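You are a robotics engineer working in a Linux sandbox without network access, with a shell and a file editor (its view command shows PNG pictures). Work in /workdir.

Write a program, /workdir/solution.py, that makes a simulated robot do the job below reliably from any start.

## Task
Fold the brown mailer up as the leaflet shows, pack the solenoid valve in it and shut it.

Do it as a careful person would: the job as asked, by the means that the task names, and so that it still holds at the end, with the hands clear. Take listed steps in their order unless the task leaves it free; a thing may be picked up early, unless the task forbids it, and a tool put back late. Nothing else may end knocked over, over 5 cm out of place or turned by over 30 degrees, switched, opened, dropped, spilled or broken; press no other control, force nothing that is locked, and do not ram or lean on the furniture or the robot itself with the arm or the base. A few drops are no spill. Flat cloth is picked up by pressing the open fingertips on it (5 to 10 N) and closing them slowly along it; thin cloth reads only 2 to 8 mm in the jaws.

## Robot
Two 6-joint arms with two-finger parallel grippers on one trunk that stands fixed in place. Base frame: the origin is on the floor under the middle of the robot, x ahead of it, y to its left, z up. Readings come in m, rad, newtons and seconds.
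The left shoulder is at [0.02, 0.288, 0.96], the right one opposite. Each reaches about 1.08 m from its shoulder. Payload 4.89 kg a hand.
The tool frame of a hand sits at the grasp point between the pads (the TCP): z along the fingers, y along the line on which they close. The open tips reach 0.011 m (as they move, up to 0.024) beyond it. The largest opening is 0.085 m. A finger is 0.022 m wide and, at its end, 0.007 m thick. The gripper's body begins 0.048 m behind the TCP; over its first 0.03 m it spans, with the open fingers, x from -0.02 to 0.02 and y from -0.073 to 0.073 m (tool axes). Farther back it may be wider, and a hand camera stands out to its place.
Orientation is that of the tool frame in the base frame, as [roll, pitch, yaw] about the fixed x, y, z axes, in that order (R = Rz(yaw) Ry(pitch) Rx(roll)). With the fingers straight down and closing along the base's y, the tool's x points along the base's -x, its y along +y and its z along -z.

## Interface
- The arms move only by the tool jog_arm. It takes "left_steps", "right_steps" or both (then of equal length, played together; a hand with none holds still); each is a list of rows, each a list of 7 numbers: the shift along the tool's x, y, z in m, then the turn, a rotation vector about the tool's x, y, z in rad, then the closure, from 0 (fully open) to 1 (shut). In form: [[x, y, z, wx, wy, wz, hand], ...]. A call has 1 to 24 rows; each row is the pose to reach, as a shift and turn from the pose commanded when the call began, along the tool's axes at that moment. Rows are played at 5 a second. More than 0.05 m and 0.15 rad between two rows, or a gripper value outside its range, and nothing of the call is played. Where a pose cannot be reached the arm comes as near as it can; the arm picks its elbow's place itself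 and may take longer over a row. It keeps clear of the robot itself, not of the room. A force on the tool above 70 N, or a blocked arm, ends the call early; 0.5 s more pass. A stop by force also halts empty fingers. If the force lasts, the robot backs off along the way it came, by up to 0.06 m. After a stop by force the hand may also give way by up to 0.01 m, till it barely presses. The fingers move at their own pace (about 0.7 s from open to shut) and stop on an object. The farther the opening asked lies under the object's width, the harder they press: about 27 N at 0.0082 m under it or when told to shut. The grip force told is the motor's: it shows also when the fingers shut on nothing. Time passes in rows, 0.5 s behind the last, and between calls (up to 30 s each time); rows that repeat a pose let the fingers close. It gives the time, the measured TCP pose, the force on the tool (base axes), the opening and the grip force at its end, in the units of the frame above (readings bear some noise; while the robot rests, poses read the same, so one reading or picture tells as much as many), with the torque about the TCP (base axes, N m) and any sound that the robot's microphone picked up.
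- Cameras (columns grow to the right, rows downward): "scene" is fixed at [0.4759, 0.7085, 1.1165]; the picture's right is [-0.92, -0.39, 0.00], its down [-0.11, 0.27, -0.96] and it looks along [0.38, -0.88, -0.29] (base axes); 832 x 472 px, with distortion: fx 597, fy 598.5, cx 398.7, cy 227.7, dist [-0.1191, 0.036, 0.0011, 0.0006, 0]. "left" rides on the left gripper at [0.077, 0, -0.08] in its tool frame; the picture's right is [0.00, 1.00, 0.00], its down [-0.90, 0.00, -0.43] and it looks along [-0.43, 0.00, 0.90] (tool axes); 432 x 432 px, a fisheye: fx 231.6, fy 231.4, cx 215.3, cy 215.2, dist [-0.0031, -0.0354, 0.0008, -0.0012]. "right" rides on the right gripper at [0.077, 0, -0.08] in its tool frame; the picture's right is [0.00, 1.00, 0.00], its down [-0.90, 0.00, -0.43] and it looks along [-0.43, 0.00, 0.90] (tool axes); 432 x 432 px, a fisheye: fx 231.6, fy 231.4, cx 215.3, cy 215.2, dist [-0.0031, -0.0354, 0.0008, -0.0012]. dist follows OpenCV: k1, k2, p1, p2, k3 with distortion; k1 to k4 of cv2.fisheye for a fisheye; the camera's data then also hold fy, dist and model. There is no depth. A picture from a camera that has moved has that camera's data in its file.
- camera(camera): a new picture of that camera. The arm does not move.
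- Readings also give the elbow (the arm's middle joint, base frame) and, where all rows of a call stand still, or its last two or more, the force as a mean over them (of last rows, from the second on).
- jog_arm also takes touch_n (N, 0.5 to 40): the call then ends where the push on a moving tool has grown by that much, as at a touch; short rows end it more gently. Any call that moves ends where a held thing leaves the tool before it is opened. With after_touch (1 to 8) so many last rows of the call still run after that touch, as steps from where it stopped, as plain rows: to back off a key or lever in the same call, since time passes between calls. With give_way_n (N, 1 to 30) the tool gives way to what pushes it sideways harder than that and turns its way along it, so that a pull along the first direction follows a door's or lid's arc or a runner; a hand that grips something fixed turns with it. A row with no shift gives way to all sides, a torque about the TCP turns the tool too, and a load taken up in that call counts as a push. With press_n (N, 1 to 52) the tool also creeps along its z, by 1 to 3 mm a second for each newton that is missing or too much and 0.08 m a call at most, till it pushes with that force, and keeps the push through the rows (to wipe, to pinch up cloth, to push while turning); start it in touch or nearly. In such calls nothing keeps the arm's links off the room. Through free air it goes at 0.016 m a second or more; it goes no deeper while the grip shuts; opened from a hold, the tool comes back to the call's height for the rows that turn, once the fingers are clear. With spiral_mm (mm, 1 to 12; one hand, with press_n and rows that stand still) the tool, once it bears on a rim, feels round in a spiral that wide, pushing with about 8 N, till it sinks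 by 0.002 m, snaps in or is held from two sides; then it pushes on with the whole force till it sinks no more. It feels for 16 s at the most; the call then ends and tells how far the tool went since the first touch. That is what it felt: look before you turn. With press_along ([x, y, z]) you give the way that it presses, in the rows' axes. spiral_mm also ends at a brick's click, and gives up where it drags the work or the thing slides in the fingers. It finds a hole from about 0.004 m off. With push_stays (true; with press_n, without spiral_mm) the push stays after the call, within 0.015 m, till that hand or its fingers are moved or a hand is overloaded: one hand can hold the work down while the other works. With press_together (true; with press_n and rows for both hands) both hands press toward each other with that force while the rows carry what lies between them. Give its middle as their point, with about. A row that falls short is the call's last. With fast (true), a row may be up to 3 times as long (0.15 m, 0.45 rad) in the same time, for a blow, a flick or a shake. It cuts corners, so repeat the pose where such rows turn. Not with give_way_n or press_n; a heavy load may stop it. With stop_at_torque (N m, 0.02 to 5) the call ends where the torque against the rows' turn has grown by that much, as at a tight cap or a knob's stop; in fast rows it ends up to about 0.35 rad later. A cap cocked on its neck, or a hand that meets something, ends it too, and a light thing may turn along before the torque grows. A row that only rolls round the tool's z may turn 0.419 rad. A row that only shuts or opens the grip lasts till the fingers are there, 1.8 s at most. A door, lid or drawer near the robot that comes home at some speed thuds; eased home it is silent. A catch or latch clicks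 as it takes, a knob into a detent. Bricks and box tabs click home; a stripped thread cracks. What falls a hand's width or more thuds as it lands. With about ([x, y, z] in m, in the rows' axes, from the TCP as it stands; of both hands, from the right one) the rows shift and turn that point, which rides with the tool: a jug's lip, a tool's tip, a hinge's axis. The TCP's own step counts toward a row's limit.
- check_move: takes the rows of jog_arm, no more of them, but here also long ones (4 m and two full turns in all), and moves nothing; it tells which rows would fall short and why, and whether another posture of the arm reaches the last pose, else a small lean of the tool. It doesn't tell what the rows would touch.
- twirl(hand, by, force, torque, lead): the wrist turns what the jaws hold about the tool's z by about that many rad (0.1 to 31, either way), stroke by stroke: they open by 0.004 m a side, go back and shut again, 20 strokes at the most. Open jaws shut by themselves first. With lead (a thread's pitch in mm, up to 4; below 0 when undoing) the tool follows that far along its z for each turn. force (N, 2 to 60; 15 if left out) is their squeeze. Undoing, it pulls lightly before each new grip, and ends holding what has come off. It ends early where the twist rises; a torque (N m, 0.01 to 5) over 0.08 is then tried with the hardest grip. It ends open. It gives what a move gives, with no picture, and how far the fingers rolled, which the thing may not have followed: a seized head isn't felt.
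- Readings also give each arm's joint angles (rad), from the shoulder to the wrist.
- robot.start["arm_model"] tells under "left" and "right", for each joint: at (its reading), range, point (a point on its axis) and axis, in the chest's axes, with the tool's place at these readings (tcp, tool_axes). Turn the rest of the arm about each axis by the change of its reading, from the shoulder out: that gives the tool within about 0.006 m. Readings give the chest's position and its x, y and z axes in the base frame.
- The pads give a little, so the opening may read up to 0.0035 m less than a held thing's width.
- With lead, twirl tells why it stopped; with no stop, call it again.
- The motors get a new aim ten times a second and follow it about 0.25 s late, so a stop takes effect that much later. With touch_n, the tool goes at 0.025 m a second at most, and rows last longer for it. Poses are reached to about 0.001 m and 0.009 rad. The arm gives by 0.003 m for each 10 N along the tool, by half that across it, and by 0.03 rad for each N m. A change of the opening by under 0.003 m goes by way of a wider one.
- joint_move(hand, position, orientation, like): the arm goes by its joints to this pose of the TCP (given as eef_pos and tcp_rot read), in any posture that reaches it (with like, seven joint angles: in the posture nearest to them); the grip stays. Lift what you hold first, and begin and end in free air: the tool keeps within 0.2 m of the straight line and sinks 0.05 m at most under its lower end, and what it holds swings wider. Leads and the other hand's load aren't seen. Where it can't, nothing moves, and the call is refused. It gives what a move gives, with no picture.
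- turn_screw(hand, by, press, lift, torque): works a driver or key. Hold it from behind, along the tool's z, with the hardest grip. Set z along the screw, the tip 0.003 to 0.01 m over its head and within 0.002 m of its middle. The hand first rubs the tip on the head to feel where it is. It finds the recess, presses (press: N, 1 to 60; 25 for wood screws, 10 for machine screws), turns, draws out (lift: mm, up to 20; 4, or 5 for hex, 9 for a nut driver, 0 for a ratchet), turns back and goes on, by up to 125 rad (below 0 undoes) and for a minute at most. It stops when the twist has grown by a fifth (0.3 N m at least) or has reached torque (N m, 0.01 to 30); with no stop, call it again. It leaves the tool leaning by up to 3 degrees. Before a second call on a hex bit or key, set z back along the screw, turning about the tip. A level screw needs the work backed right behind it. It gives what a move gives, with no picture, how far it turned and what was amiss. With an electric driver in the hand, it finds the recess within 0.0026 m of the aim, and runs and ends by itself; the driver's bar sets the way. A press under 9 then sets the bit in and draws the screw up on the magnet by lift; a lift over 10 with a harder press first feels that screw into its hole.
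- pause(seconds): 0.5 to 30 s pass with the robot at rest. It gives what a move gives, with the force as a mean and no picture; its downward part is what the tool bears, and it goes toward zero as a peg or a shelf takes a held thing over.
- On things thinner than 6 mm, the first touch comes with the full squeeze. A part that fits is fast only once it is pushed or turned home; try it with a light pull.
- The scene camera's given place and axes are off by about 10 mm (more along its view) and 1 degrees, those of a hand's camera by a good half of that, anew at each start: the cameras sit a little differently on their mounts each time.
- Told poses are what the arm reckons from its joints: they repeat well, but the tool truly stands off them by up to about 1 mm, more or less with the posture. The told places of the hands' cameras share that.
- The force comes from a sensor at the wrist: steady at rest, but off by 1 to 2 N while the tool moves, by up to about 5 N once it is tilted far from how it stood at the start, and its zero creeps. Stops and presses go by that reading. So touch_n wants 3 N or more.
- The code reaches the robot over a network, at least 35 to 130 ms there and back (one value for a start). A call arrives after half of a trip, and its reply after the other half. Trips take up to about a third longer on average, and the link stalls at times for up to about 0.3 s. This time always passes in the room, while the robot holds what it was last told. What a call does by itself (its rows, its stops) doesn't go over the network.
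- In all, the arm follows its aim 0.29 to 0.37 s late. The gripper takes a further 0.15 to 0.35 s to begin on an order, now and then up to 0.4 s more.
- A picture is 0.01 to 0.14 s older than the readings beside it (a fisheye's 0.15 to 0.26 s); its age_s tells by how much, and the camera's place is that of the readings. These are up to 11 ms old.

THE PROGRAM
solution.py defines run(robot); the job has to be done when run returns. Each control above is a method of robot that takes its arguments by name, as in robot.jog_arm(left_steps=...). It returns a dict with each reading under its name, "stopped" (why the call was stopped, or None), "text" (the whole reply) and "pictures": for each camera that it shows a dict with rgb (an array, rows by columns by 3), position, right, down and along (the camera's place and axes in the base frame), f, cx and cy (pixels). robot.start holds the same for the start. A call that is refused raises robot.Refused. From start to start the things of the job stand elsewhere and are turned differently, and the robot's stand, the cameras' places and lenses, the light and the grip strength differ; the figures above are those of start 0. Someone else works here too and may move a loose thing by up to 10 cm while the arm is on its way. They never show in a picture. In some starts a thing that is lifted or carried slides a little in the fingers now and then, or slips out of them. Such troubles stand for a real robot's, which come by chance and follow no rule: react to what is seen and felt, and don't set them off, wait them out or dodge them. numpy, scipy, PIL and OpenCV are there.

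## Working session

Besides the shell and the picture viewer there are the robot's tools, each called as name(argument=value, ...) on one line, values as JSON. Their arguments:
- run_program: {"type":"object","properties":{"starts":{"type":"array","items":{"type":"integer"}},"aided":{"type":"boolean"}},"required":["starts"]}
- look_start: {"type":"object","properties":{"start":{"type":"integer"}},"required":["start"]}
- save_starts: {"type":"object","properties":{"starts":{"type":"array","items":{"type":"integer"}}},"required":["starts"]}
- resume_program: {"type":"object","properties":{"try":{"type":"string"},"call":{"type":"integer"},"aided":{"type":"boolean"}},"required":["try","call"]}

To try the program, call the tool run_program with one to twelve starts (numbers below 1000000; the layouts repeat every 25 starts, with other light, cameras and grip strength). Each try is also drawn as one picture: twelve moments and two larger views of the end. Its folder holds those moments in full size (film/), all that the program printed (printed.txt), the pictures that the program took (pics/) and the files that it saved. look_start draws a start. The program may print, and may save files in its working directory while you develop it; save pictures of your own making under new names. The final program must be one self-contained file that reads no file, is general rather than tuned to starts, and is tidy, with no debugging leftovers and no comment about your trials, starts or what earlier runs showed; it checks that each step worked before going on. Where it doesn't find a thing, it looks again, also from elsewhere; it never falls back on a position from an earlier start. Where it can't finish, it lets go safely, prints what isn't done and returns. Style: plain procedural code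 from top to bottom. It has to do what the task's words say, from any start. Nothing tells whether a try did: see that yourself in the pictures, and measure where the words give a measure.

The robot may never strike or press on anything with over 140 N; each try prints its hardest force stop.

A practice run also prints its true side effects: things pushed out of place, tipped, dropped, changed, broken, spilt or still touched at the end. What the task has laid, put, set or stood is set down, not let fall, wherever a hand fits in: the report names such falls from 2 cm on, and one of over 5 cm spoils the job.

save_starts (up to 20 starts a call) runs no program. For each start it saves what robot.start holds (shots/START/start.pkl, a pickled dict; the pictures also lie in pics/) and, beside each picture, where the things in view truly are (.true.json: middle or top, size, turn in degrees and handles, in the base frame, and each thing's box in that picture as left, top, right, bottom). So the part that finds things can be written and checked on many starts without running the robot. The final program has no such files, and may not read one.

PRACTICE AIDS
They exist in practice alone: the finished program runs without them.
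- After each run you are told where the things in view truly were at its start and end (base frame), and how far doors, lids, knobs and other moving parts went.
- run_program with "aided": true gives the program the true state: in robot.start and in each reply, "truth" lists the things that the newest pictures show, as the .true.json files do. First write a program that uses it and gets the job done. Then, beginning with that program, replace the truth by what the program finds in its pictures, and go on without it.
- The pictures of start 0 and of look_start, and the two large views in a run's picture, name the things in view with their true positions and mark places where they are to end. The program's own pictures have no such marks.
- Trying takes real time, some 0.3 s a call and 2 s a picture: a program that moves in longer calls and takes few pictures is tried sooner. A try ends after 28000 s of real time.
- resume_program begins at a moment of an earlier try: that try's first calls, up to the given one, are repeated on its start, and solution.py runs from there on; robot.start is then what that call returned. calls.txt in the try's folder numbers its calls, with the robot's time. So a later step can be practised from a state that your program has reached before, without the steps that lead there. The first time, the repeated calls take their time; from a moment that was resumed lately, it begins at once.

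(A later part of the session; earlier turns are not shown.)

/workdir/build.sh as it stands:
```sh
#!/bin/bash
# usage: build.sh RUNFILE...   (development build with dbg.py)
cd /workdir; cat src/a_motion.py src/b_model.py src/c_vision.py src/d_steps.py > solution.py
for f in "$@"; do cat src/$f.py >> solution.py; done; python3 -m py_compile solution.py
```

```bash
cd /workdir && for r in $(grep -l "passed its limit" runs/0[34]*/log.txt); do echo == $r; grep -B1 "passed its limit" $r | cut -c1-170 | head -12; done 2>/dev/null | head -90
```

```text
== runs/036_start5/log.txt
[148 289s] == survey at 0.028,0.005,-89.3 err -0.6,-1.3,0.0 B=86 F=88 LFe=83/90 LBe=98/89 RBe=96/89 Ro=89/90 Lt=75/95 Li=95/85 Rt=89/89 Ri=91/90 [157, 167]
   ! 151 ['stops so far: 1, the hardest at 70 N', 'stopped in row 5 (right hand): the force on the tool passed its limit at 70 N (the readings are from after the']
== runs/038_start5/log.txt
stops so far: 1, the hardest at 70 N
stopped in row 5 (right hand): the force on the tool passed its limit at 70 N (the readings are from after the stop); the commanded pose is now the measured one
--
stops so far: 1, the hardest at 70 N
stopped in row 5 (right hand): the force on the tool passed its limit at 70 N (the readings are from after the stop); the commanded pose is now the measured one
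== runs/040_start15/log.txt
[29 46s] == slide at 0.168,-0.052,135.5 err -0.0,0.8,-0.3
   ! 32 ['stopped in row 8 (right hand): the force on the tool passed its limit at 70 N (the readings are from after the'] ['l', array([ 0., -0.,  1.]), array([0. , 0.1, 
--
[45 71s] == slide at 0.107,0.050,-164.8 err 0.7,-0.7,0.2
   ! 48 ['stopped in row 6 (right hand): the force on the tool passed its limit at 70 N (the readings are from after the'] ['l', array([-2.,  1.,  2.]), array([-0. , -0.1
== runs/041_start15/log.txt
40 20 turn 46/45 shift 2/8 [19, 19] [18, 19]  
   ! 21 ['stopped in row 17 (right hand): the force on the tool passed its limit at 70 N (the readings are from after th'] ['l', array([-2., -1.,  4.]), array([ 0., -0., 
--
40 12 turn -34/-45 shift 53/55 [12, 13] [13, 11]  
   ! 53 ['stopped in row 3 (right hand): the force on the tool passed its limit at 70 N (the readings are from after the'] ['l', array([-3.,  1.,  5.]), array([ 0.,  0., 
40 20 turn 3/45 shift 4/32 [20, 20] [5, 5] [[29.0, -28.0, 7.0], [-21.0, 123.0, 6.0]] stopped in row 3 (right hand): t
   ! 57 ['stopped in row 13 (left hand): the force on the tool passed its limit at 70 N (the readings are from after the'] ['l', array([-2.,  1.,  4.]), array([-0. ,  0.1
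--
40 12 turn 28/45 shift 32/28 [12, 12] [11, 10]  
   ! 65 ['stopped in row 3 (left hand): the force on the tool passed its limit at 70 N (the readings are from after the '] ['l', array([-1.,  1.,  4.]), array([ 0. ,  0.1
--
40 12 turn 30/45 shift 6/3 [12, 11] [13, 12]  
== runs/044_start23/log.txt
[219 417s] == survey at 0.063,0.005,-88.0 err -0.2,-0.6,0.9 Lt=81/94 Li=93/85 Rw=97/94 [320, 315]
   ! 220 ['stopped in row 9 (right hand): the force on the tool passed its limit at 70 N (the readings are from after the'] ['l', array([-0.,  1.,  0.]), array([-0.1, -0.
== runs/045_start6/log.txt
[15 18s] == slide at 0.147,0.037,-63.2 err 0.0,0.3,-0.2
   ! 18 ['stopped in row 7 (left hand): the force on the tool passed its limit at 70 N (the readings are from after the '] ['l', array([ 1.,  2., -0.]), array([-0.2,  0.1
```

```bash
cd /workdir && ./build.sh e_run dbg && cp solution.py tmp/sol_045.py && cp -r src tmp/src_045
```

```text
(no output)
```

run_program(starts=[29,30,36,39,40,41,43,44,45,49,48,47], aided=true)

```text
start 29: the program ran to its end; ended at 488 s after 249 calls; force stops 0; side effects: none; picture: runs/046_start29/film.png
truly, at the start (base frame, m): brown mailer middle [0.789, -0.03, 0.741], turned 35.0 degrees; solenoid valve middle [0.903, -0.323, 0.753], turned 88.0 degrees; brown mailer inside top [0.787, -0.027, 0.743], turned 35.0 degrees; brown mailer tuck flap middle [0.655, 0.165, 0.741], turned to -0.0 degrees (shut 90.0, open 0.0); brown mailer lid middle [0.698, 0.103, 0.741], turned to -0.0 degrees (shut 90.0, open 0.0); brown mailer left lid wing middle [0.613, 0.046, 0.741], turned to 0.0 degrees (shut 90.0, open 0.0); brown mailer right lid wing middle [0.781, 0.161, 0.741], turned to 0.0 degrees (shut 90.0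, open 0.0); brown mailer back wall middle [0.743, 0.037, 0.741], turned to -0.0 degrees (shut 90.0, open 0.0); brown mailer left back ear middle [0.651, -0.029, 0.741], turned to 0.0 degrees (shut 90.0, open 0.0); brown mailer right back ear middle [0.838, 0.1, 0.741], turned to 0.0 degrees (shut 90.0, open 0.0); brown mailer left inner wall middle [0.639, -0.134, 0.741], turned to 0.0 degrees (shut 90.0, open 0.0); brown mailer left front ear middle [0.741, -0.161, 0.741], turned to -0.0 degrees (shut 90.0, open 0.0); brown mailer left wall top middle [0.664, -0.116, 0.741], turned to 0.0 degrees (shut 90.0, open 0.0); brown mailer left outer wall middle [0.69, -0.099, 0.741], turned to -0.0 degrees (shut 90.0, open 0.0); brown mailer right outer wall middle [0.889, 0.038, 0.741], turned to -0.0 degrees (shut 90.0, open 0.0); brown mailer right wall top middle [0.915, 0.056, 0.741], turned to 0.0 degrees (shut 90.0, open 0.0)
truly, at the end (base frame, m): brown mailer right wall top middle [0.71, -0.083, 0.796], turned to 93.6 degrees (shut 90.0, open 0.0); brown mailer left wall top middle [0.703, 0.097, 0.796], turned to 94.3 degrees (shut 90.0, open 0.0); brown mailer right outer wall middle [0.71, -0.086, 0.769], turned to 89.5 degrees (shut 90.0, open 0.0); brown mailer left outer wall middle [0.703, 0.101, 0.769], turned to 89.5 degrees (shut 90.0, open 0.0); brown mailer right lid wing middle [0.71, -0.073, 0.774], turned to 94.0 degrees (shut 90.0, open 0.0); brown mailer right inner wall middle [0.71, -0.079, 0.769], turned to 85.6 degrees (shut 90.0, open 0.0); brown mailer left inner wall middle [0.703, 0.094, 0.769], turned to 85.0 degrees (shut 90.0, open 0.0); brown mailer lid middle [0.707, 0.007, 0.794], turned to 90.9 degrees (shut 90.0, open 0.0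); brown mailer front wall middle [0.652, 0.005, 0.769], turned to 88.2 degrees (shut 90.0, open 0.0)
truly, parts that move: brown mailer tuck flap turns from 90 (shut) to 0 (open) degrees: -0 at the start, -1.4 to 110.5 on the way, 88.6 at the end; brown mailer lid turns from 90 (shut) to 0 (open) degrees: -0 at the start, -9.1 to 90.9 on the way, 90.9 at the end; brown mailer left lid wing turns from 90 (shut) to 0 (open) degrees: 0 at the start, 0 to 161.6 on the way, 93.6 at the end; brown mailer right lid wing turns from 90 (shut) to 0 (open) degrees: 0 at the start, -0.8 to 162.5 on the way, 94 at the end; brown mailer back wall turns from 90 (shut) to 0 (open) degrees: -0 at the start, -0.5 to 134.4 on the way, 91.4 at the end; brown mailer left back ear turns from 90 (shut) to 0 (open) degrees: 0 at the start, -0.4 to 153.3 on the way, 89.5 at the end; brown mailer right back ear turns from 90 (shut) to 0 (open) degrees: 0 at the start, -0.4 to 155.3 on the way, 89.5 at the end; brown mailer left inner wall turns from 90 (shut) to 0 (open) degrees: 0 at the start, 0 to 107.4 on the way, 85 at the end
The mailer is folded, packed and shut.

start 30: the program ran to its end; ended at 467 s after 231 calls; force stops 0; side effects: none; picture: runs/046_start30/film.png
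truly, at the start (base frame, m): brown mailer middle [0.745, 0.013, 0.741], turned -48.0 degrees; solenoid valve middle [0.851, -0.205, 0.753], turned -155.0 degrees; brown mailer inside top [0.748, 0.016, 0.743], turned -48.0 degrees; brown mailer left inner wall middle [0.623, 0.149, 0.741], turned to 0.0 degrees (shut 90.0, open 0.0); brown mailer left wall top middle [0.643, 0.126, 0.741], turned to 0.0 degrees (shut 90.0, open 0.0); brown mailer left outer wall middle [0.664, 0.103, 0.741], turned to -0.0 degrees (shut 90.0, open 0.0); brown mailer left front ear middle [0.609, 0.044, 0.741], turned to -0.0 degrees (shut 90.0, open 0.0); brown mailer right front ear middle [0.761, -0.125, 0.741], turned to -0.0 degrees (shut 90.0, open 0.0); brown mailer left back ear middle [0.728, 0.151, 0.741], turned to 0.0 degrees (shut 90.0, open 0.0); brown mailer front wall middle [0.684, -0.041, 0.741], turned to 0.0 degrees (shut 90.0, open 0.0); brown mailer right inner wall middle [0.866, -0.122, 0.741], turned to 0.0 degrees (shut 90.0, open 0.0); brown mailer right wall top middle [0.846, -0.1, 0.741], turned to 0.0 degrees (shut 90.0, open 0.0); brown mailer right outer wall middle [0.826, -0.077, 0.741], turned to -0.0 degrees (shut 90.0, open 0.0); brown mailer left lid wing middle [0.797, 0.197, 0.741], turned to 0.0 degrees (shut 90.0, open 0.0)
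truly, at the end (base frame, m): brown mailer left wall top middle [0.652, 0.105, 0.796], turned to 93.5 degrees (shut 90.0, open 0.0); brown mailer right wall top middle [0.661, -0.075, 0.797], turned to 88.5 degrees (shut 90.0, open 0.0); brown mailer left outer wall middle [0.652, 0.108, 0.769], turned to 89.5 degrees (shut 90.0, open 0.0); brown mailer right outer wall middle [0.662, -0.078, 0.769], turned to 89.5 degrees (shut 90.0, open 0.0); brown mailer right inner wall middle [0.661, -0.071, 0.77], turned to 90.7 degrees (shut 90.0, open 0.0); brown mailer left inner wall middle [0.652, 0.101, 0.769], turned to 85.7 degrees (shut 90.0, open 0.0); brown mailer lid middle [0.657, 0.015, 0.794], turned to 91.1 degrees (shut 90.0, open 0.0); brown mailer front wall middle [0.602, 0.012, 0.769], turned to 87.7 degrees (shut 90.0, open 0.0); brown mailer tuck flap middle [0.605, 0.012, 0.768], turned to 88.4 degrees (shut 90.0, open 0.0)
truly, parts that move: brown mailer left inner wall turns from 90 (shut) to 0 (open) degrees: 0 at the start, -0.1 to 105.3 on the way, 85.7 at the end; brown mailer left wall top turns from 90 (shut) to 0 (open) degrees: 0 at the start, 0 to 99 on the way, 93.5 at the end; brown mailer left outer wall turns from 90 (shut) to 0 (open) degrees: -0 at the start, -0 to 90.5 on the way, 89.5 at the end; brown mailer left front ear turns from 90 (shut) to 0 (open) degrees: -0 at the start, -0.4 to 156.7 on the way, 89.5 at the end; brown mailer right front ear turns from 90 (shut) to 0 (open) degrees: -0 at the start, -0.4 to 157.3 on the way, 89.5 at the end; brown mailer left back ear turns from 90 (shut) to 0 (open) degrees: 0 at the start, -1.2 to 154.1 on the way, 89.5 at the end; brown mailer front wall turns from 90 (shut) to 0 (open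) degrees: 0 at the start, -1 to 134.4 on the way, 87.7 at the end; brown mailer right inner wall turns from 90 (shut) to 0 (open) degrees: 0 at the start, 0 to 107.4 on the way, 90.7 at the end
The mailer is folded, packed and shut.

start 36: the program ran to its end; ended at 498 s after 250 calls; force stops 0; side effects: none; picture: runs/046_start36/film.png
truly, at the start (base frame, m): brown mailer middle [0.838, 0.088, 0.741], turned 56.0 degrees; solenoid valve middle [0.88, -0.205, 0.753], turned 122.0 degrees; brown mailer inside top [0.834, 0.09, 0.743], turned 56.0 degrees; brown mailer tuck flap middle [0.641, 0.221, 0.741], turned to -0.0 degrees (shut 90.0, open 0.0); brown mailer lid middle [0.704, 0.179, 0.741], turned to -0.0 degrees (shut 90.0, open 0.0); brown mailer right lid wing middle [0.761, 0.263, 0.741], turned to 0.0 degrees (shut 90.0, open 0.0); brown mailer left lid wing middle [0.646, 0.095, 0.741], turned to 0.0 degrees (shut 90.0, open 0.0); brown mailer back wall middle [0.77, 0.134, 0.741], turned to -0.0 degrees (shut 90.0, open 0.0); brown mailer right back ear middle [0.835, 0.227, 0.741], turned to 0.0 degrees (shut 90.0, open 0.0); brown mailer left back ear middle [0.708, 0.039, 0.741], turned to 0.0 degrees (shut 90.0, open 0.0); brown mailer right outer wall middle [0.906, 0.188, 0.741], turned to -0.0 degrees (shut 90.0, open 0.0); brown mailer right wall top middle [0.923, 0.213, 0.741], turned to 0.0 degrees (shut 90.0, open 0.0); brown mailer left outer wall middle [0.77, -0.012, 0.741], turned to -0.0 degrees (shut 90.0, open 0.0); brown mailer right inner wall middle [0.94, 0.238, 0.741], turned to 0.0 degrees (shut 90.0, open 0.0); brown mailer left wall top middle [0.752, -0.038, 0.741], turned to 0.0 degrees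 (shut 90.0, open 0.0); brown mailer left inner wall middle [0.735, -0.063, 0.741], turned to 0.0 degrees (shut 90.0, open 0.0)
truly, at the end (base frame, m): brown mailer right wall top middle [0.658, -0.08, 0.796], turned to 94.1 degrees (shut 90.0, open 0.0); brown mailer left wall top middle [0.659, 0.101, 0.797], turned to 90.5 degrees (shut 90.0, open 0.0); brown mailer right outer wall middle [0.658, -0.083, 0.769], turned to 89.5 degrees (shut 90.0, open 0.0); brown mailer left outer wall middle [0.659, 0.104, 0.769], turned to 89.5 degrees (shut 90.0, open 0.0); brown mailer right inner wall middle [0.658, -0.076, 0.769], turned to 85.2 degrees (shut 90.0, open 0.0); brown mailer left inner wall middle [0.659, 0.097, 0.769], turned to 88.8 degrees (shut 90.0, open 0.0); brown mailer lid middle [0.658, 0.01, 0.794], turned to 91.1 degrees (shut 90.0, open 0.0); brown mailer front wall middle [0.603, 0.011, 0.769], turned to 88.6 degrees (shut 90.0, open 0.0)
truly, parts that move: brown mailer tuck flap turns from 90 (shut) to 0 (open) degrees: -0 at the start, -1.2 to 107.5 on the way, 88.4 at the end; brown mailer lid turns from 90 (shut) to 0 (open) degrees: -0 at the start, -11.5 to 91.2 on the way, 91.1 at the end; brown mailer right lid wing turns from 90 (shut) to 0 (open) degrees: 0 at the start, -1 to 162.8 on the way, 94.3 at the end; brown mailer left lid wing turns from 90 (shut) to 0 (open) degrees: 0 at the start, 0 to 164.9 on the way, 95.5 at the end; brown mailer back wall turns from 90 (shut) to 0 (open) degrees: -0 at the start, -0.6 to 134.6 on the way, 91.4 at the end; brown mailer right back ear turns from 90 (shut) to 0 (open) degrees: 0 at the start, -0.8 to 154.9 on the way, 89.5 at the end; brown mailer left back ear turns from 90 (shut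) to 0 (open) degrees: 0 at the start, -0.8 to 154.9 on the way, 89.5 at the end; brown mailer right outer wall turns from 90 (shut) to 0 (open) degrees: -0 at the start, -0 to 90.5 on the way, 89.5 at the end
The mailer is folded, packed and shut.

start 39: the program ran to its end; ended at 434 s after 214 calls; force stops 0; side effects: none; picture: runs/046_start39/film.png
truly, at the start (base frame, m): brown mailer middle [0.747, 0.035, 0.741], turned -114.0 degrees; solenoid valve middle [0.732, -0.276, 0.753], turned 86.0 degrees; brown mailer inside top [0.751, 0.033, 0.743], turned -114.0 degrees; brown mailer left front ear middle [0.721, 0.172, 0.741], turned to -0.0 degrees (shut 90.0, open 0.0); brown mailer left inner wall middle [0.822, 0.201, 0.741], turned to 0.0 degrees (shut 90.0, open 0.0); brown mailer left wall top middle [0.81, 0.174, 0.741], turned to 0.0 degrees (shut 90.0, open 0.0); brown mailer left outer wall middle [0.797, 0.145, 0.741], turned to -0.0 degrees (shut 90.0, open 0.0); brown mailer right inner wall middle [0.673, -0.131, 0.741], turned to 0.0 degrees (shut 90.0, open 0.0); brown mailer right wall top middle [0.685, -0.103, 0.741], turned to 0.0 degrees (shut 90.0, open 0.0); brown mailer front wall middle [0.673, 0.068, 0.741], turned to 0.0 degrees (shut 90.0, open 0.0); brown mailer right outer wall middle [0.698, -0.075, 0.741], turned to -0.0 degrees (shut 90.0, open 0.0); brown mailer right front ear middle [0.628, -0.035, 0.741], turned to -0.0 degrees (shut 90.0, open 0.0); brown mailer left back ear middle [0.867, 0.106, 0.741], turned to 0.0 degrees (shut 90.0, open 0.0); brown mailer right back ear middle [0.774, -0.101, 0.741], turned to 0.0 degrees (shut 90.0, open 0.0); brown mailer right lid wing middle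 [0.853, -0.125, 0.741], turned to 0.0 degrees (shut 90.0, open 0.0)
truly, at the end (base frame, m): brown mailer left wall top middle [0.646, 0.098, 0.797], turned to 87.7 degrees (shut 90.0, open 0.0); brown mailer right wall top middle [0.651, -0.082, 0.797], turned to 87.7 degrees (shut 90.0, open 0.0); brown mailer left outer wall middle [0.646, 0.102, 0.769], turned to 89.5 degrees (shut 90.0, open 0.0); brown mailer right outer wall middle [0.652, -0.085, 0.769], turned to 89.5 degrees (shut 90.0, open 0.0); brown mailer left inner wall middle [0.646, 0.095, 0.77], turned to 91.6 degrees (shut 90.0, open 0.0); brown mailer right inner wall middle [0.651, -0.078, 0.77], turned to 91.5 degrees (shut 90.0, open 0.0); brown mailer lid middle [0.649, 0.008, 0.794], turned to 91.0 degrees (shut 90.0, open 0.0); brown mailer front wall middle [0.594, 0.006, 0.769], turned to 87.6 degrees (shut 90.0, open 0.0); brown mailer tuck flap middle [0.597, 0.007, 0.768], turned to 88.5 degrees (shut 90.0, open 0.0); brown mailer back wall middle [0.702, 0.01, 0.769], turned to 91.4 degrees (shut 90.0, open 0.0)
truly, parts that move: brown mailer left front ear turns from 90 (shut) to 0 (open) degrees: -0 at the start, -0.6 to 157.9 on the way, 89.4 at the end; brown mailer left inner wall turns from 90 (shut) to 0 (open) degrees: 0 at the start, 0 to 109.6 on the way, 91.6 at the end; brown mailer left wall top turns from 90 (shut) to 0 (open) degrees: 0 at the start, 0 to 89.2 on the way, 87.7 at the end; brown mailer left outer wall turns from 90 (shut) to 0 (open) degrees: -0 at the start, -0 to 90.5 on the way, 89.5 at the end; brown mailer right inner wall turns from 90 (shut) to 0 (open) degrees: 0 at the start, 0 to 109.4 on the way, 91.5 at the end; brown mailer right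 wall top turns from 90 (shut) to 0 (open) degrees: 0 at the start, 0 to 90.2 on the way, 87.7 at the end; brown mailer front wall turns from 90 (shut) to 0 (open) degrees: 0 at the start, -0.9 to 134.5 on the way, 87.6 at the end; brown mailer right outer wall turns from 90 (shut) to 0 (open) degrees: -0 at the start, -0 to 90.5 on the way, 89.5 at the end
The mailer is folded, packed and shut.

start 40: the program ran to its end; ended at 484 s after 245 calls; force stops 0; side effects: none; picture: runs/046_start40/film.png
truly, at the start (base frame, m): brown mailer middle [0.848, -0.051, 0.741], turned 136.0 degrees; solenoid valve middle [0.919, -0.31, 0.753], turned 30.0 degrees; brown mailer inside top [0.846, -0.054, 0.743], turned 136.0 degrees; brown mailer tuck flap middle [0.682, -0.221, 0.741], turned to -0.0 degrees (shut 90.0, open 0.0); brown mailer left lid wing middle [0.808, -0.238, 0.741], turned to 0.0 degrees (shut 90.0, open 0.0); brown mailer right inner wall middle [0.718, 0.076, 0.741], turned to 0.0 degrees (shut 90.0, open 0.0); brown mailer lid middle [0.736, -0.166, 0.741], turned to -0.0 degrees (shut 90.0, open 0.0); brown mailer right wall top middle [0.74, 0.055, 0.741], turned to 0.0 degrees (shut 90.0, open 0.0); brown mailer left back ear middle [0.874, -0.187, 0.741], turned to 0.0 degrees (shut 90.0, open 0.0); brown mailer right outer wall middle [0.762, 0.034, 0.741], turned to -0.0 degrees (shut 90.0, open 0.0); brown mailer right back ear middle [0.711, -0.029, 0.741], turned to 0.0 degrees (shut 90.0, open 0.0); brown mailer right lid wing middle [0.662, -0.096, 0.741], turned to 0.0 degrees (shut 90.0, open 0.0); brown mailer back wall middle [0.791, -0.109, 0.741], turned to -0.0 degrees (shut 90.0, open 0.0); brown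 mailer right front ear middle [0.823, 0.086, 0.741], turned to -0.0 degrees (shut 90.0, open 0.0); brown mailer left outer wall middle [0.935, -0.135, 0.741], turned to -0.0 degrees (shut 90.0, open 0.0); brown mailer left wall top middle [0.957, -0.157, 0.741], turned to 0.0 degrees (shut 90.0, open 0.0)
truly, at the end (base frame, m): brown mailer left wall top middle [0.755, 0.102, 0.796], turned to 91.4 degrees (shut 90.0, open 0.0); brown mailer right wall top middle [0.758, -0.078, 0.796], turned to 91.8 degrees (shut 90.0, open 0.0); brown mailer left outer wall middle [0.755, 0.106, 0.769], turned to 89.5 degrees (shut 90.0, open 0.0); brown mailer right outer wall middle [0.758, -0.081, 0.769], turned to 89.5 degrees (shut 90.0, open 0.0); brown mailer left inner wall middle [0.755, 0.099, 0.769], turned to 87.8 degrees (shut 90.0, open 0.0); brown mailer right inner wall middle [0.758, -0.074, 0.769], turned to 87.5 degrees (shut 90.0, open 0.0); brown mailer lid middle [0.756, 0.012, 0.794], turned to 91.1 degrees (shut 90.0, open 0.0); brown mailer front wall middle [0.701, 0.011, 0.769], turned to 87.9 degrees (shut 90.0, open 0.0); brown mailer tuck flap middle [0.705, 0.011, 0.768], turned to 88.4 degrees (shut 90.0, open 0.0)
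truly, parts that move: brown mailer tuck flap turns from 90 (shut) to 0 (open) degrees: -0 at the start, -1.3 to 108.7 on the way, 88.4 at the end; brown mailer left lid wing turns from 90 (shut) to 0 (open) degrees: 0 at the start, -0.1 to 164.7 on the way, 95.3 at the end; brown mailer right inner wall turns from 90 (shut) to 0 (open) degrees: 0 at the start, 0 to 108 on the way, 87.5 at the end; brown mailer lid turns from 90 (shut) to 0 (open) degrees: -0 at the start, -11.1 to 91.2 on the way, 91.1 at the end; brown mailer right wall top turns from 90 (shut) to 0 (open) degrees: 0 at the start, 0 to 99.3 on the way, 91.8 at the end; brown mailer left back ear turns from 90 (shut) to 0 (open) degrees: 0 at the start, -1.7 to 153.6 on the way, 89.5 at the end; brown mailer right outer wall turns from 90 (shut) to 0 (open) degrees: -0 at the start, -0 to 90.5 on the way, 89.5 at the end; brown mailer right back ear turns from 90 (shut) to 0 (open) degrees: 0 at the start, -1.7 to 152.1 on the way, 89.5 at the end
The mailer is folded, packed and shut.

start 41: the program ran to its end; ended at 436 s after 215 calls; force stops 0; side effects: none; picture: runs/046_start41/film.png
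truly, at the start (base frame, m): brown mailer middle [0.736, 0.031, 0.741], turned -127.0 degrees; solenoid valve middle [0.747, -0.278, 0.753], turned 33.0 degrees; brown mailer inside top [0.739, 0.029, 0.743], turned -127.0 degrees; brown mailer front wall middle [0.671, 0.08, 0.741], turned to 0.0 degrees (shut 90.0, open 0.0); brown mailer right front ear middle [0.603, -0.011, 0.741], turned to -0.0 degrees (shut 90.0, open 0.0); brown mailer right inner wall middle [0.625, -0.114, 0.741], turned to 0.0 degrees (shut 90.0, open 0.0); brown mailer left front ear middle [0.741, 0.17, 0.741], turned to -0.0 degrees (shut 90.0, open 0.0); brown mailer right wall top middle [0.644, -0.09, 0.741], turned to 0.0 degrees (shut 90.0, open 0.0); brown mailer right back ear middle [0.731, -0.108, 0.741], turned to 0.0 degrees (shut 90.0, open 0.0); brown mailer right outer wall middle [0.663, -0.065, 0.741], turned to -0.0 degrees (shut 90.0, open 0.0); brown mailer right lid wing middle [0.803, -0.148, 0.741], turned to 0.0 degrees (shut 90.0, open 0.0); brown mailer left outer wall middle [0.809, 0.127, 0.741], turned to -0.0 degrees (shut 90.0, open 0.0); brown mailer left wall top middle [0.828, 0.152, 0.741], turned to 0.0 degrees (shut 90.0, open 0.0); brown mailer left inner wall middle [0.846, 0.176, 0.741], turned to 0.0 degrees (shut 90.0, open 0.0); brown mailer back wall middle [0.801, -0.018, 0.741], turned to -0.0 degrees (shut 90.0, open 0.0); brown mailer left back ear middle [0.868, 0.073, 0.741], turned to 0.0 degrees (shut 90.0, open 0.0)
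truly, at the end (base frame, m): brown mailer right wall top middle [0.649, -0.076, 0.797], turned to 82.6 degrees (shut 90.0, open 0.0); brown mailer left wall top middle [0.643, 0.105, 0.796], turned to 91.0 degrees (shut 90.0, open 0.0); brown mailer right outer wall middle [0.649, -0.079, 0.769], turned to 89.5 degrees (shut 90.0, open 0.0); brown mailer left outer wall middle [0.643, 0.108, 0.769], turned to 89.5 degrees (shut 90.0, open 0.0); brown mailer right inner wall middle [0.649, -0.072, 0.77], turned to 96.5 degrees (shut 90.0, open 0.0); brown mailer left lid wing middle [0.644, 0.095, 0.774], turned to 95.3 degrees (shut 90.0, open 0.0); brown mailer left inner wall middle [0.643, 0.101, 0.769], turned to 88.3 degrees (shut 90.0, open 0.0); brown mailer lid middle [0.646, 0.015, 0.794], turned to 91.1 degrees (shut 90.0, open 0.0); brown mailer front wall middle [0.591, 0.013, 0.769], turned to 87.3 degrees (shut 90.0, open 0.0); brown mailer tuck flap middle [0.594, 0.013, 0.768], turned to 88.4 degrees (shut 90.0, open 0.0); brown mailer back wall middle [0.699, 0.016, 0.769], turned to 91.4 degrees (shut 90.0, open 0.0)
truly, parts that move: brown mailer front wall turns from 90 (shut) to 0 (open) degrees: 0 at the start, -0.9 to 134.1 on the way, 87.3 at the end; brown mailer right front ear turns from 90 (shut) to 0 (open) degrees: -0 at the start, -0.1 to 157.3 on the way, 89.4 at the end; brown mailer right inner wall turns from 90 (shut) to 0 (open) degrees: 0 at the start, 0 to 104 on the way, 96.5 at the end; brown mailer left front ear turns from 90 (shut) to 0 (open) degrees: -0 at the start, -0 to 156 on the way, 89.5 at the end; brown mailer right wall top turns from 90 (shut) to 0 (open) degrees: 0 at the start, 0 to 92.6 on the way, 82.6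 at the end; brown mailer right back ear turns from 90 (shut) to 0 (open) degrees: 0 at the start, -1.4 to 153 on the way, 89.5 at the end; brown mailer right outer wall turns from 90 (shut) to 0 (open) degrees: -0 at the start, -0 to 90.5 on the way, 89.5 at the end; brown mailer right lid wing turns from 90 (shut) to 0 (open) degrees: 0 at the start, -0.8 to 164.7 on the way, 95.3 at the end
The mailer is folded, packed and shut.

start 43: the program ran to its end; ended at 464 s after 220 calls; force stops 0; side effects: none; picture: runs/046_start43/film.png
truly, at the start (base frame, m): brown mailer middle [0.767, 0.062, 0.741], turned -95.0 degrees; solenoid valve middle [0.727, -0.349, 0.753], turned -165.0 degrees; brown mailer inside top [0.771, 0.062, 0.743], turned -95.0 degrees; brown mailer left front ear middle [0.696, 0.182, 0.741], turned to -0.0 degrees (shut 90.0, open 0.0); brown mailer left wall top middle [0.779, 0.214, 0.741], turned to 0.0 degrees (shut 90.0, open 0.0); brown mailer left outer wall middle [0.776, 0.183, 0.741], turned to -0.0 degrees (shut 90.0, open 0.0); brown mailer left inner wall middle [0.781, 0.244, 0.741], turned to 0.0 degrees (shut 90.0, open 0.0); brown mailer front wall middle [0.686, 0.069, 0.741], turned to 0.0 degrees (shut 90.0, open 0.0); brown mailer left back ear middle [0.856, 0.169, 0.741], turned to 0.0 degrees (shut 90.0, open 0.0); brown mailer back wall middle [0.848, 0.056, 0.741], turned to -0.0 degrees (shut 90.0, open 0.0); brown mailer right front ear middle [0.678, -0.044, 0.741], turned to -0.0 degrees (shut 90.0, open 0.0); brown mailer left lid wing middle [0.936, 0.151, 0.741], turned to 0.0 degrees (shut 90.0, open 0.0); brown mailer right inner wall middle [0.752, -0.119, 0.741],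 turned to 0.0 degrees (shut 90.0, open 0.0); brown mailer right outer wall middle [0.757, -0.058, 0.741], turned to -0.0 degrees (shut 90.0, open 0.0); brown mailer right wall top middle [0.755, -0.089, 0.741], turned to 0.0 degrees (shut 90.0, open 0.0); brown mailer lid middle [0.928, 0.05, 0.741], turned to -0.0 degrees (shut 90.0, open 0.0)
truly, at the end (base frame, m): brown mailer left wall top middle [0.655, 0.095, 0.796], turned to 93.6 degrees (shut 90.0, open 0.0); brown mailer right wall top middle [0.656, -0.085, 0.796], turned to 94.4 degrees (shut 90.0, open 0.0); brown mailer left outer wall middle [0.655, 0.098, 0.769], turned to 89.5 degrees (shut 90.0, open 0.0); brown mailer right outer wall middle [0.656, -0.089, 0.769], turned to 89.5 degrees (shut 90.0, open 0.0); brown mailer right lid wing middle [0.656, -0.075, 0.774], turned to 95.6 degrees (shut 90.0, open 0.0); brown mailer left inner wall middle [0.655, 0.091, 0.769], turned to 85.7 degrees (shut 90.0, open 0.0); brown mailer right inner wall middle [0.656, -0.081, 0.769], turned to 84.9 degrees (shut 90.0, open 0.0); brown mailer lid middle [0.656, 0.005, 0.794], turned to 91.4 degrees (shut 90.0, open 0.0); brown mailer front wall middle [0.601, 0.005, 0.769], turned to 89.3 degrees (shut 90.0, open 0.0)
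truly, parts that move: brown mailer left front ear turns from 90 (shut) to 0 (open) degrees: -0 at the start, -1.6 to 157.7 on the way, 89.5 at the end; brown mailer left wall top turns from 90 (shut) to 0 (open) degrees: 0 at the start, 0 to 98.8 on the way, 93.6 at the end; brown mailer left outer wall turns from 90 (shut) to 0 (open) degrees: -0 at the start, -0 to 90.5 on the way, 89.5 at the end; brown mailer left inner wall turns from 90 (shut) to 0 (open) degrees: 0 at the start, 0 to 109.7 on the way, 85.7 at the end; brown mailer front wall turns from 90 (shut) to 0 (open) degrees: 0 at the start, -1 to 135.2 on the way, 89.3 at the end; brown mailer left back ear turns from 90 (shut) to 0 (open) degrees: 0 at the start, -0.9 to 153.9 on the way, 89.5 at the end; brown mailer back wall turns from 90 (shut) to 0 (open) degrees: -0 at the start, -0.7 to 134.7 on the way, 91.1 at the end; brown mailer right front ear turns from 90 (shut) to 0 (open) degrees: -0 at the start, -1.6 to 157.5 on the way, 89.5 at the end
The mailer is folded, packed and shut.

start 44: the program ran to its end; ended at 449 s after 223 calls; force stops 0; side effects: none; picture: runs/046_start44/film.png
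truly, at the start (base frame, m): brown mailer middle [0.808, 0.161, 0.742], turned -138.0 degrees; solenoid valve middle [0.864, -0.204, 0.753], turned 111.0 degrees; brown mailer inside top [0.811, 0.158, 0.743], turned -138.0 degrees; brown mailer right front ear middle [0.67, 0.144, 0.742], turned to -0.0 degrees (shut 90.0, open 0.0); brown mailer front wall middle [0.754, 0.221, 0.742], turned to -0.0 degrees (shut 90.0, open 0.0); brown mailer right outer wall middle [0.719, 0.08, 0.742], turned to 0.0 degrees (shut 90.0, open 0.0); brown mailer left front ear middle [0.838, 0.297, 0.742], turned to -0.0 degrees (shut 90.0, open 0.0); brown mailer right wall top middle [0.696, 0.059, 0.742], turned to 0.0 degrees (shut 90.0, open 0.0); brown mailer right inner wall middle [0.673, 0.039, 0.742], turned to 0.0 degrees (shut 90.0, open 0.0); brown mailer right lid wing middle [0.842, -0.027, 0.742], turned to 0.0 degrees (shut 90.0, open 0.0); brown mailer right back ear middle [0.778, 0.026, 0.742], turned to 0.0 degrees (shut 90.0, open 0.0); brown mailer left outer wall middle [0.898, 0.243, 0.742], turned to -0.0 degrees (shut 90.0, open 0.0); brown mailer back wall middle [0.863, 0.101, 0.742], turned to 0.0 degrees (shut 90.0, open 0.0); brown mailer left wall top middle [0.921, 0.264, 0.742], turned to -0.0 degrees (shut 90.0, open 0.0)
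truly, at the end (base frame, m): brown mailer middle [0.645, 0.012, 0.741], turned -91.0 degrees; brown mailer left wall top middle [0.646, 0.102, 0.796], turned to 91.0 degrees (shut 90.0, open 0.0); brown mailer right wall top middle [0.644, -0.078, 0.796], turned to 92.5 degrees (shut 90.0, open 0.0); brown mailer left outer wall middle [0.646, 0.105, 0.769], turned to 89.5 degrees (shut 90.0, open 0.0); brown mailer right outer wall middle [0.644, -0.082, 0.769], turned to 89.5 degrees (shut 90.0, open 0.0); brown mailer right lid wing middle [0.645, -0.069, 0.774], turned to 94.0 degrees (shut 90.0, open 0.0); brown mailer left inner wall middle [0.646, 0.098, 0.769], turned to 88.3 degrees (shut 90.0, open 0.0); brown mailer right inner wall middle [0.644, -0.074, 0.769], turned to 86.7 degrees (shut 90.0, open 0.0); brown mailer lid middle [0.646, 0.012, 0.794], turned to 91.1 degrees (shut 90.0, open 0.0); brown mailer front wall middle [0.591, 0.013, 0.769], turned to 89.0 degrees (shut 90.0, open 0.0); brown mailer tuck flap middle [0.594, 0.013, 0.768], turned to 88.4 degrees (shut 90.0, open 0.0)
truly, parts that move: brown mailer right front ear turns from 90 (shut) to 0 (open) degrees: -0 at the start, -0 to 159.2 on the way, 89.5 at the end; brown mailer front wall turns from 90 (shut) to 0 (open) degrees: -0 at the start, -1.1 to 132.7 on the way, 89 at the end; brown mailer right outer wall turns from 90 (shut) to 0 (open) degrees: 0 at the start, 0 to 90.5 on the way, 89.5 at the end; brown mailer left front ear turns from 90 (shut) to 0 (open) degrees: -0 at the start, -0 to 156.4 on the way, 89.5 at the end; brown mailer right wall top turns from 90 (shut) to 0 (open) degrees: 0 at the start, -0.1 to 99.2 on the way, 92.5 at the end; brown mailer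 right inner wall turns from 90 (shut) to 0 (open) degrees: 0 at the start, 0 to 107.7 on the way, 86.7 at the end; brown mailer right lid wing turns from 90 (shut) to 0 (open) degrees: 0 at the start, -0.7 to 162.4 on the way, 94 at the end; brown mailer right back ear turns from 90 (shut) to 0 (open) degrees: 0 at the start, -0.7 to 151.3 on the way, 89.5 at the end
The mailer is folded, packed and shut.

start 45: the program ran to its end; ended at 455 s after 214 calls; force stops 0; side effects: none; picture: runs/046_start45/film.png
truly, at the start (base frame, m): brown mailer middle [0.707, 0.059, 0.741], turned -68.0 degrees; solenoid valve middle [0.829, -0.222, 0.753], turned -43.0 degrees; brown mailer inside top [0.711, 0.061, 0.743], turned -68.0 degrees; brown mailer left inner wall middle [0.639, 0.228, 0.741], turned to 0.0 degrees (shut 90.0, open 0.0); brown mailer left wall top middle [0.65, 0.2, 0.741], turned to 0.0 degrees (shut 90.0, open 0.0); brown mailer left back ear middle [0.739, 0.195, 0.741], turned to 0.0 degrees (shut 90.0, open 0.0); brown mailer left outer wall middle [0.662, 0.172, 0.741], turned to -0.0 degrees (shut 90.0, open 0.0); brown mailer left lid wing middle [0.82, 0.215, 0.741], turned to 0.0 degrees (shut 90.0, open 0.0); brown mailer left front ear middle [0.59, 0.135, 0.741], turned to -0.0 degrees (shut 90.0, open 0.0); brown mailer back wall middle [0.783, 0.09, 0.741], turned to -0.0 degrees (shut 90.0, open 0.0); brown mailer lid middle [0.857, 0.12, 0.741], turned to -0.0 degrees (shut 90.0, open 0.0); brown mailer front wall middle [0.632, 0.029, 0.741], turned to 0.0 degrees (shut 90.0, open 0.0); brown mailer tuck flap middle [0.928, 0.148, 0.741], turned to -0.0 degrees (shut 90.0, open 0.0); brown mailer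 right front ear middle [0.676, -0.076, 0.741], turned to -0.0 degrees (shut 90.0, open 0.0); brown mailer right back ear middle [0.824, -0.016, 0.741], turned to 0.0 degrees (shut 90.0, open 0.0); brown mailer right lid wing middle [0.896, 0.026, 0.741], turned to 0.0 degrees (shut 90.0, open 0.0)
truly, at the end (base frame, m): brown mailer left wall top middle [0.654, 0.094, 0.796], turned to 93.7 degrees (shut 90.0, open 0.0); brown mailer right wall top middle [0.659, -0.086, 0.796], turned to 91.9 degrees (shut 90.0, open 0.0); brown mailer left outer wall middle [0.653, 0.097, 0.769], turned to 89.5 degrees (shut 90.0, open 0.0); brown mailer right outer wall middle [0.659, -0.09, 0.769], turned to 89.5 degrees (shut 90.0, open 0.0); brown mailer right lid wing middle [0.659, -0.077, 0.774], turned to 93.7 degrees (shut 90.0, open 0.0); brown mailer left inner wall middle [0.654, 0.09, 0.769], turned to 85.6 degrees (shut 90.0, open 0.0); brown mailer right inner wall middle [0.659, -0.082, 0.769], turned to 87.3 degrees (shut 90.0, open 0.0); brown mailer lid middle [0.657, 0.004, 0.794], turned to 91.2 degrees (shut 90.0, open 0.0); brown mailer front wall middle [0.602, 0.002, 0.769], turned to 89.1 degrees (shut 90.0, open 0.0)
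truly, parts that move: brown mailer left inner wall turns from 90 (shut) to 0 (open) degrees: 0 at the start, 0 to 108.1 on the way, 85.6 at the end; brown mailer left wall top turns from 90 (shut) to 0 (open) degrees: 0 at the start, 0 to 99.4 on the way, 93.7 at the end; brown mailer left back ear turns from 90 (shut) to 0 (open) degrees: 0 at the start, -0.6 to 153.9 on the way, 89.5 at the end; brown mailer left outer wall turns from 90 (shut) to 0 (open) degrees: -0 at the start, -0 to 90.5 on the way, 89.5 at the end; brown mailer left lid wing turns from 90 (shut) to 0 (open) degrees: 0 at the start, 0 to 166.1 on the way, 96.2 at the end; brown mailer left front ear turns from 90 (shut) to 0 (open) degrees: -0 at the start, -0.6 to 156 on the way, 89.5 at the end; brown mailer back wall turns from 90 (shut) to 0 (open) degrees: -0 at the start, -0.6 to 134.6 on the way, 91.4 at the end; brown mailer lid turns from 90 (shut) to 0 (open) degrees: -0 at the start, -10.8 to 91.2 on the way, 91.2 at the end
The mailer is folded, packed and shut.

start 49: the program ran to its end; ended at 450 s after 224 calls; force stops 0; side effects: none; picture: runs/046_start49/film.png
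truly, at the start (base frame, m): brown mailer middle [0.729, 0.024, 0.741], turned -108.0 degrees; solenoid valve middle [0.853, -0.187, 0.753], turned -175.0 degrees; brown mailer inside top [0.733, 0.022, 0.743], turned -108.0 degrees; brown mailer left front ear middle [0.689, 0.156, 0.741], turned to -0.0 degrees (shut 90.0, open 0.0); brown mailer left inner wall middle [0.786, 0.197, 0.741], turned to 0.0 degrees (shut 90.0, open 0.0); brown mailer left wall top middle [0.777, 0.168, 0.741], turned to 0.0 degrees (shut 90.0, open 0.0); brown mailer left outer wall middle [0.767, 0.139, 0.741], turned to -0.0 degrees (shut 90.0, open 0.0); brown mailer front wall middle [0.652, 0.049, 0.741], turned to 0.0 degrees (shut 90.0, open 0.0); brown mailer left back ear middle [0.841, 0.106, 0.741], turned to 0.0 degrees (shut 90.0, open 0.0); brown mailer right inner wall middle [0.672, -0.15, 0.741], turned to 0.0 degrees (shut 90.0, open 0.0); brown mailer back wall middle [0.807, -0.002, 0.741], turned to -0.0 degrees (shut 90.0, open 0.0); brown mailer right wall top middle [0.682, -0.121, 0.741], turned to 0.0 degrees (shut 90.0, open 0.0); brown mailer left lid wing middle [0.915, 0.07, 0.741], turned to 0.0 degrees (shut 90.0, open 0.0); brown mailer right outer wall middle [0.692, -0.091, 0.741], turned to -0.0 degrees (shut 90.0, open 0.0); brown mailer right front ear middle [0.618, -0.059, 0.741], turned to -0.0 degrees (shut 90.0, open 0.0); brown mailer right back ear middle [0.77, -0.109, 0.741], turned to 0.0 degrees (shut 90.0, open 0.0)
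truly, at the end (base frame, m): brown mailer middle [0.646, 0.006, 0.741], turned -90.0 degrees; brown mailer left wall top middle [0.645, 0.096, 0.796], turned to 93.6 degrees (shut 90.0, open 0.0); brown mailer right wall top middle [0.646, -0.084, 0.796], turned to 94.0 degrees (shut 90.0, open 0.0); brown mailer left outer wall middle [0.645, 0.099, 0.769], turned to 89.5 degrees (shut 90.0, open 0.0); brown mailer left lid wing middle [0.647, 0.086, 0.774], turned to 95.1 degrees (shut 90.0, open 0.0); brown mailer right outer wall middle [0.646, -0.088, 0.769], turned to 89.5 degrees (shut 90.0, open 0.0); brown mailer left inner wall middle [0.645, 0.092, 0.769], turned to 85.6 degrees (shut 90.0, open 0.0); brown mailer right lid wing middle [0.648, -0.075, 0.774], turned to 93.7 degrees (shut 90.0, open 0.0); brown mailer right inner wall middle [0.646, -0.081, 0.769], turned to 85.2 degrees (shut 90.0, open 0.0); brown mailer lid middle [0.647, 0.006, 0.794], turned to 92.9 degrees (shut 90.0, open 0.0); brown mailer front wall middle [0.592, 0.006, 0.769], turned to 91.0 degrees (shut 90.0, open 0.0); brown mailer tuck flap middle [0.595, 0.006, 0.768], turned to 86.5 degrees (shut 90.0, open 0.0); brown mailer back wall middle [0.7, 0.006, 0.769], turned to 89.6 degrees (shut 90.0, open 0.0)
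truly, parts that move: brown mailer left front ear turns from 90 (shut) to 0 (open) degrees: -0 at the start, -0 to 156 on the way, 89.5 at the end; brown mailer left inner wall turns from 90 (shut) to 0 (open) degrees: 0 at the start, 0 to 109.5 on the way, 85.6 at the end; brown mailer left wall top turns from 90 (shut) to 0 (open) degrees: 0 at the start, 0 to 99.1 on the way, 93.6 at the end; brown mailer left outer wall turns from 90 (shut) to 0 (open) degrees: -0 at the start, -0 to 90.5 on the way, 89.5 at the end; brown mailer front wall turns from 90 (shut) to 0 (open) degrees: 0 at the start, -1 to 131.7 on the way, 91 at the end; brown mailer left back ear turns from 90 (shut) to 0 (open) degrees: 0 at the start, -1 to 153.7 on the way, 89.5 at the end; brown mailer right inner wall turns from 90 (shut) to 0 (open) degrees: 0 at the start, 0 to 109.2 on the way, 85.2 at the end; brown mailer back wall turns from 90 (shut) to 0 (open) degrees: -0 at the start, -0.6 to 134.8 on the way, 89.6 at the end
The mailer is folded, packed and shut.

start 48: the program ran to its end; ended at 480 s after 245 calls; force stops 0; side effects: none; picture: runs/046_start48/film.png
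truly, at the start (base frame, m): brown mailer middle [0.789, -0.123, 0.741], turned 32.0 degrees; solenoid valve middle [0.818, -0.279, 0.753], turned 75.0 degrees; brown mailer inside top [0.787, -0.12, 0.743], turned 32.0 degrees; brown mailer tuck flap middle [0.664, 0.079, 0.741], turned to -0.0 degrees (shut 90.0, open 0.0); brown mailer left lid wing middle [0.617, -0.039, 0.741], turned to 0.0 degrees (shut 90.0, open 0.0); brown mailer lid middle [0.704, 0.014, 0.741], turned to -0.0 degrees (shut 90.0, open 0.0); brown mailer right lid wing middle [0.79, 0.068, 0.741], turned to 0.0 degrees (shut 90.0, open 0.0); brown mailer left inner wall middle [0.634, -0.219, 0.741], turned to 0.0 degrees (shut 90.0, open 0.0); brown mailer left back ear middle [0.65, -0.115, 0.741], turned to 0.0 degrees (shut 90.0, open 0.0); brown mailer back wall middle [0.746, -0.054, 0.741], turned to -0.0 degrees (shut 90.0, open 0.0); brown mailer left wall top middle [0.66, -0.203, 0.741], turned to 0.0 degrees (shut 90.0, open 0.0); brown mailer left front ear middle [0.735, -0.251, 0.741], turned to -0.0 degrees (shut 90.0, open 0.0); brown mailer left outer wall middle [0.686, -0.187, 0.741], turned to -0.0 degrees (shut 90.0, open 0.0); brown mailer right back ear middle [0.843, 0.005, 0.741], turned to 0.0 degrees (shut 90.0, open 0.0)
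truly, at the end (base frame, m): brown mailer left wall top middle [0.648, 0.096, 0.796], turned to 93.5 degrees (shut 90.0, open 0.0); brown mailer right wall top middle [0.657, -0.085, 0.796], turned to 93.6 degrees (shut 90.0, open 0.0); brown mailer left outer wall middle [0.648, 0.099, 0.769], turned to 89.5 degrees (shut 90.0, open 0.0); brown mailer right outer wall middle [0.657, -0.088, 0.769], turned to 89.5 degrees (shut 90.0, open 0.0); brown mailer left inner wall middle [0.648, 0.092, 0.769], turned to 85.8 degrees (shut 90.0, open 0.0); brown mailer right inner wall middle [0.657, -0.081, 0.769], turned to 85.7 degrees (shut 90.0, open 0.0); brown mailer lid middle [0.653, 0.005, 0.794], turned to 91.1 degrees (shut 90.0, open 0.0); brown mailer front wall middle [0.598, 0.003, 0.769], turned to 89.0 degrees (shut 90.0, open 0.0)
truly, parts that move: brown mailer tuck flap turns from 90 (shut) to 0 (open) degrees: -0 at the start, -0.7 to 109.6 on the way, 88.4 at the end; brown mailer left lid wing turns from 90 (shut) to 0 (open) degrees: 0 at the start, -1.2 to 165.7 on the way, 95.8 at the end; brown mailer lid turns from 90 (shut) to 0 (open) degrees: -0 at the start, -11.6 to 91.2 on the way, 91.1 at the end; brown mailer right lid wing turns from 90 (shut) to 0 (open) degrees: 0 at the start, -0.3 to 163.8 on the way, 94.6 at the end; brown mailer left inner wall turns from 90 (shut) to 0 (open) degrees: 0 at the start, 0 to 108.4 on the way, 85.8 at the end; brown mailer left back ear turns from 90 (shut) to 0 (open) degrees: 0 at the start, -1.4 to 154.1 on the way, 89.5 at the end; brown mailer back wall turns from 90 (shut) to 0 (open) degrees: -0 at the start, -0.5 to 135 on the way, 91.4 at the end; brown mailer left wall top turns from 90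 (shut) to 0 (open) degrees: 0 at the start, 0 to 99.4 on the way, 93.5 at the end
The mailer is folded, packed and shut.

start 47: the program ran to its end; ended at 467 s after 229 calls; force stops 0; side effects: none; picture: runs/046_start47/film.png
truly, at the start (base frame, m): brown mailer middle [0.784, -0.099, 0.741], turned -24.0 degrees; solenoid valve middle [0.823, -0.304, 0.753], turned 131.0 degrees; brown mailer inside top [0.786, -0.096, 0.743], turned -24.0 degrees; brown mailer left inner wall middle [0.618, -0.025, 0.741], turned to 0.0 degrees (shut 90.0, open 0.0); brown mailer left wall top middle [0.646, -0.038, 0.741], turned to 0.0 degrees (shut 90.0, open 0.0); brown mailer left back ear middle [0.713, 0.02, 0.741], turned to 0.0 degrees (shut 90.0, open 0.0); brown mailer left outer wall middle [0.674, -0.05, 0.741], turned to -0.0 degrees (shut 90.0, open 0.0); brown mailer left lid wing middle [0.757, 0.09, 0.741], turned to 0.0 degrees (shut 90.0, open 0.0); brown mailer left front ear middle [0.648, -0.126, 0.741], turned to -0.0 degrees (shut 90.0, open 0.0); brown mailer back wall middle [0.818, -0.025, 0.741], turned to -0.0 degrees (shut 90.0, open 0.0); brown mailer lid middle [0.85, 0.048, 0.741], turned to -0.0 degrees (shut 90.0, open 0.0); brown mailer tuck flap middle [0.881, 0.118, 0.741], turned to -0.0 degrees (shut 90.0, open 0.0); brown mailer front wall middle [0.751, -0.174, 0.741], turned to 0.0 degrees (shut 90.0, open 0.0)
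truly, at the end (base frame, m): brown mailer right wall top middle [0.653, -0.084, 0.797], turned to 89.3 degrees (shut 90.0, open 0.0); brown mailer left wall top middle [0.649, 0.096, 0.796], turned to 94.0 degrees (shut 90.0, open 0.0); brown mailer right outer wall middle [0.653, -0.087, 0.769], turned to 89.5 degrees (shut 90.0, open 0.0); brown mailer left outer wall middle [0.649, 0.1, 0.769], turned to 89.5 degrees (shut 90.0, open 0.0); brown mailer left lid wing middle [0.649, 0.086, 0.774], turned to 94.7 degrees (shut 90.0, open 0.0); brown mailer right inner wall middle [0.653, -0.08, 0.77], turned to 89.9 degrees (shut 90.0, open 0.0); brown mailer left inner wall middle [0.649, 0.092, 0.769], turned to 85.2 degrees (shut 90.0, open 0.0); brown mailer lid middle [0.651, 0.006, 0.794], turned to 91.0 degrees (shut 90.0, open 0.0); brown mailer front wall middle [0.596, 0.005, 0.769], turned to 89.0 degrees (shut 90.0, open 0.0); brown mailer tuck flap middle [0.599, 0.005, 0.768], turned to 88.5 degrees (shut 90.0, open 0.0); brown mailer back wall middle [0.704, 0.007, 0.769], turned to 91.4 degrees (shut 90.0, open 0.0)
truly, parts that move: brown mailer left inner wall turns from 90 (shut) to 0 (open) degrees: 0 at the start, -0.1 to 109.3 on the way, 85.2 at the end; brown mailer left wall top turns from 90 (shut) to 0 (open) degrees: 0 at the start, -0.1 to 99.1 on the way, 94 at the end; brown mailer left back ear turns from 90 (shut) to 0 (open) degrees: 0 at the start, -1.7 to 151.3 on the way, 89.5 at the end; brown mailer left outer wall turns from 90 (shut) to 0 (open) degrees: -0 at the start, -0 to 90.5 on the way, 89.5 at the end; brown mailer left lid wing turns from 90 (shut) to 0 (open) degrees: 0 at the start, 0 to 163.8 on the way, 94.7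 at the end; brown mailer left front ear turns from 90 (shut) to 0 (open) degrees: -0 at the start, -0 to 156.1 on the way, 89.5 at the end; brown mailer back wall turns from 90 (shut) to 0 (open) degrees: -0 at the start, -0.6 to 135.2 on the way, 91.4 at the end; brown mailer lid turns from 90 (shut) to 0 (open) degrees: -0 at the start, -7 to 91 on the way, 91 at the end
The mailer is folded, packed and shut.
```

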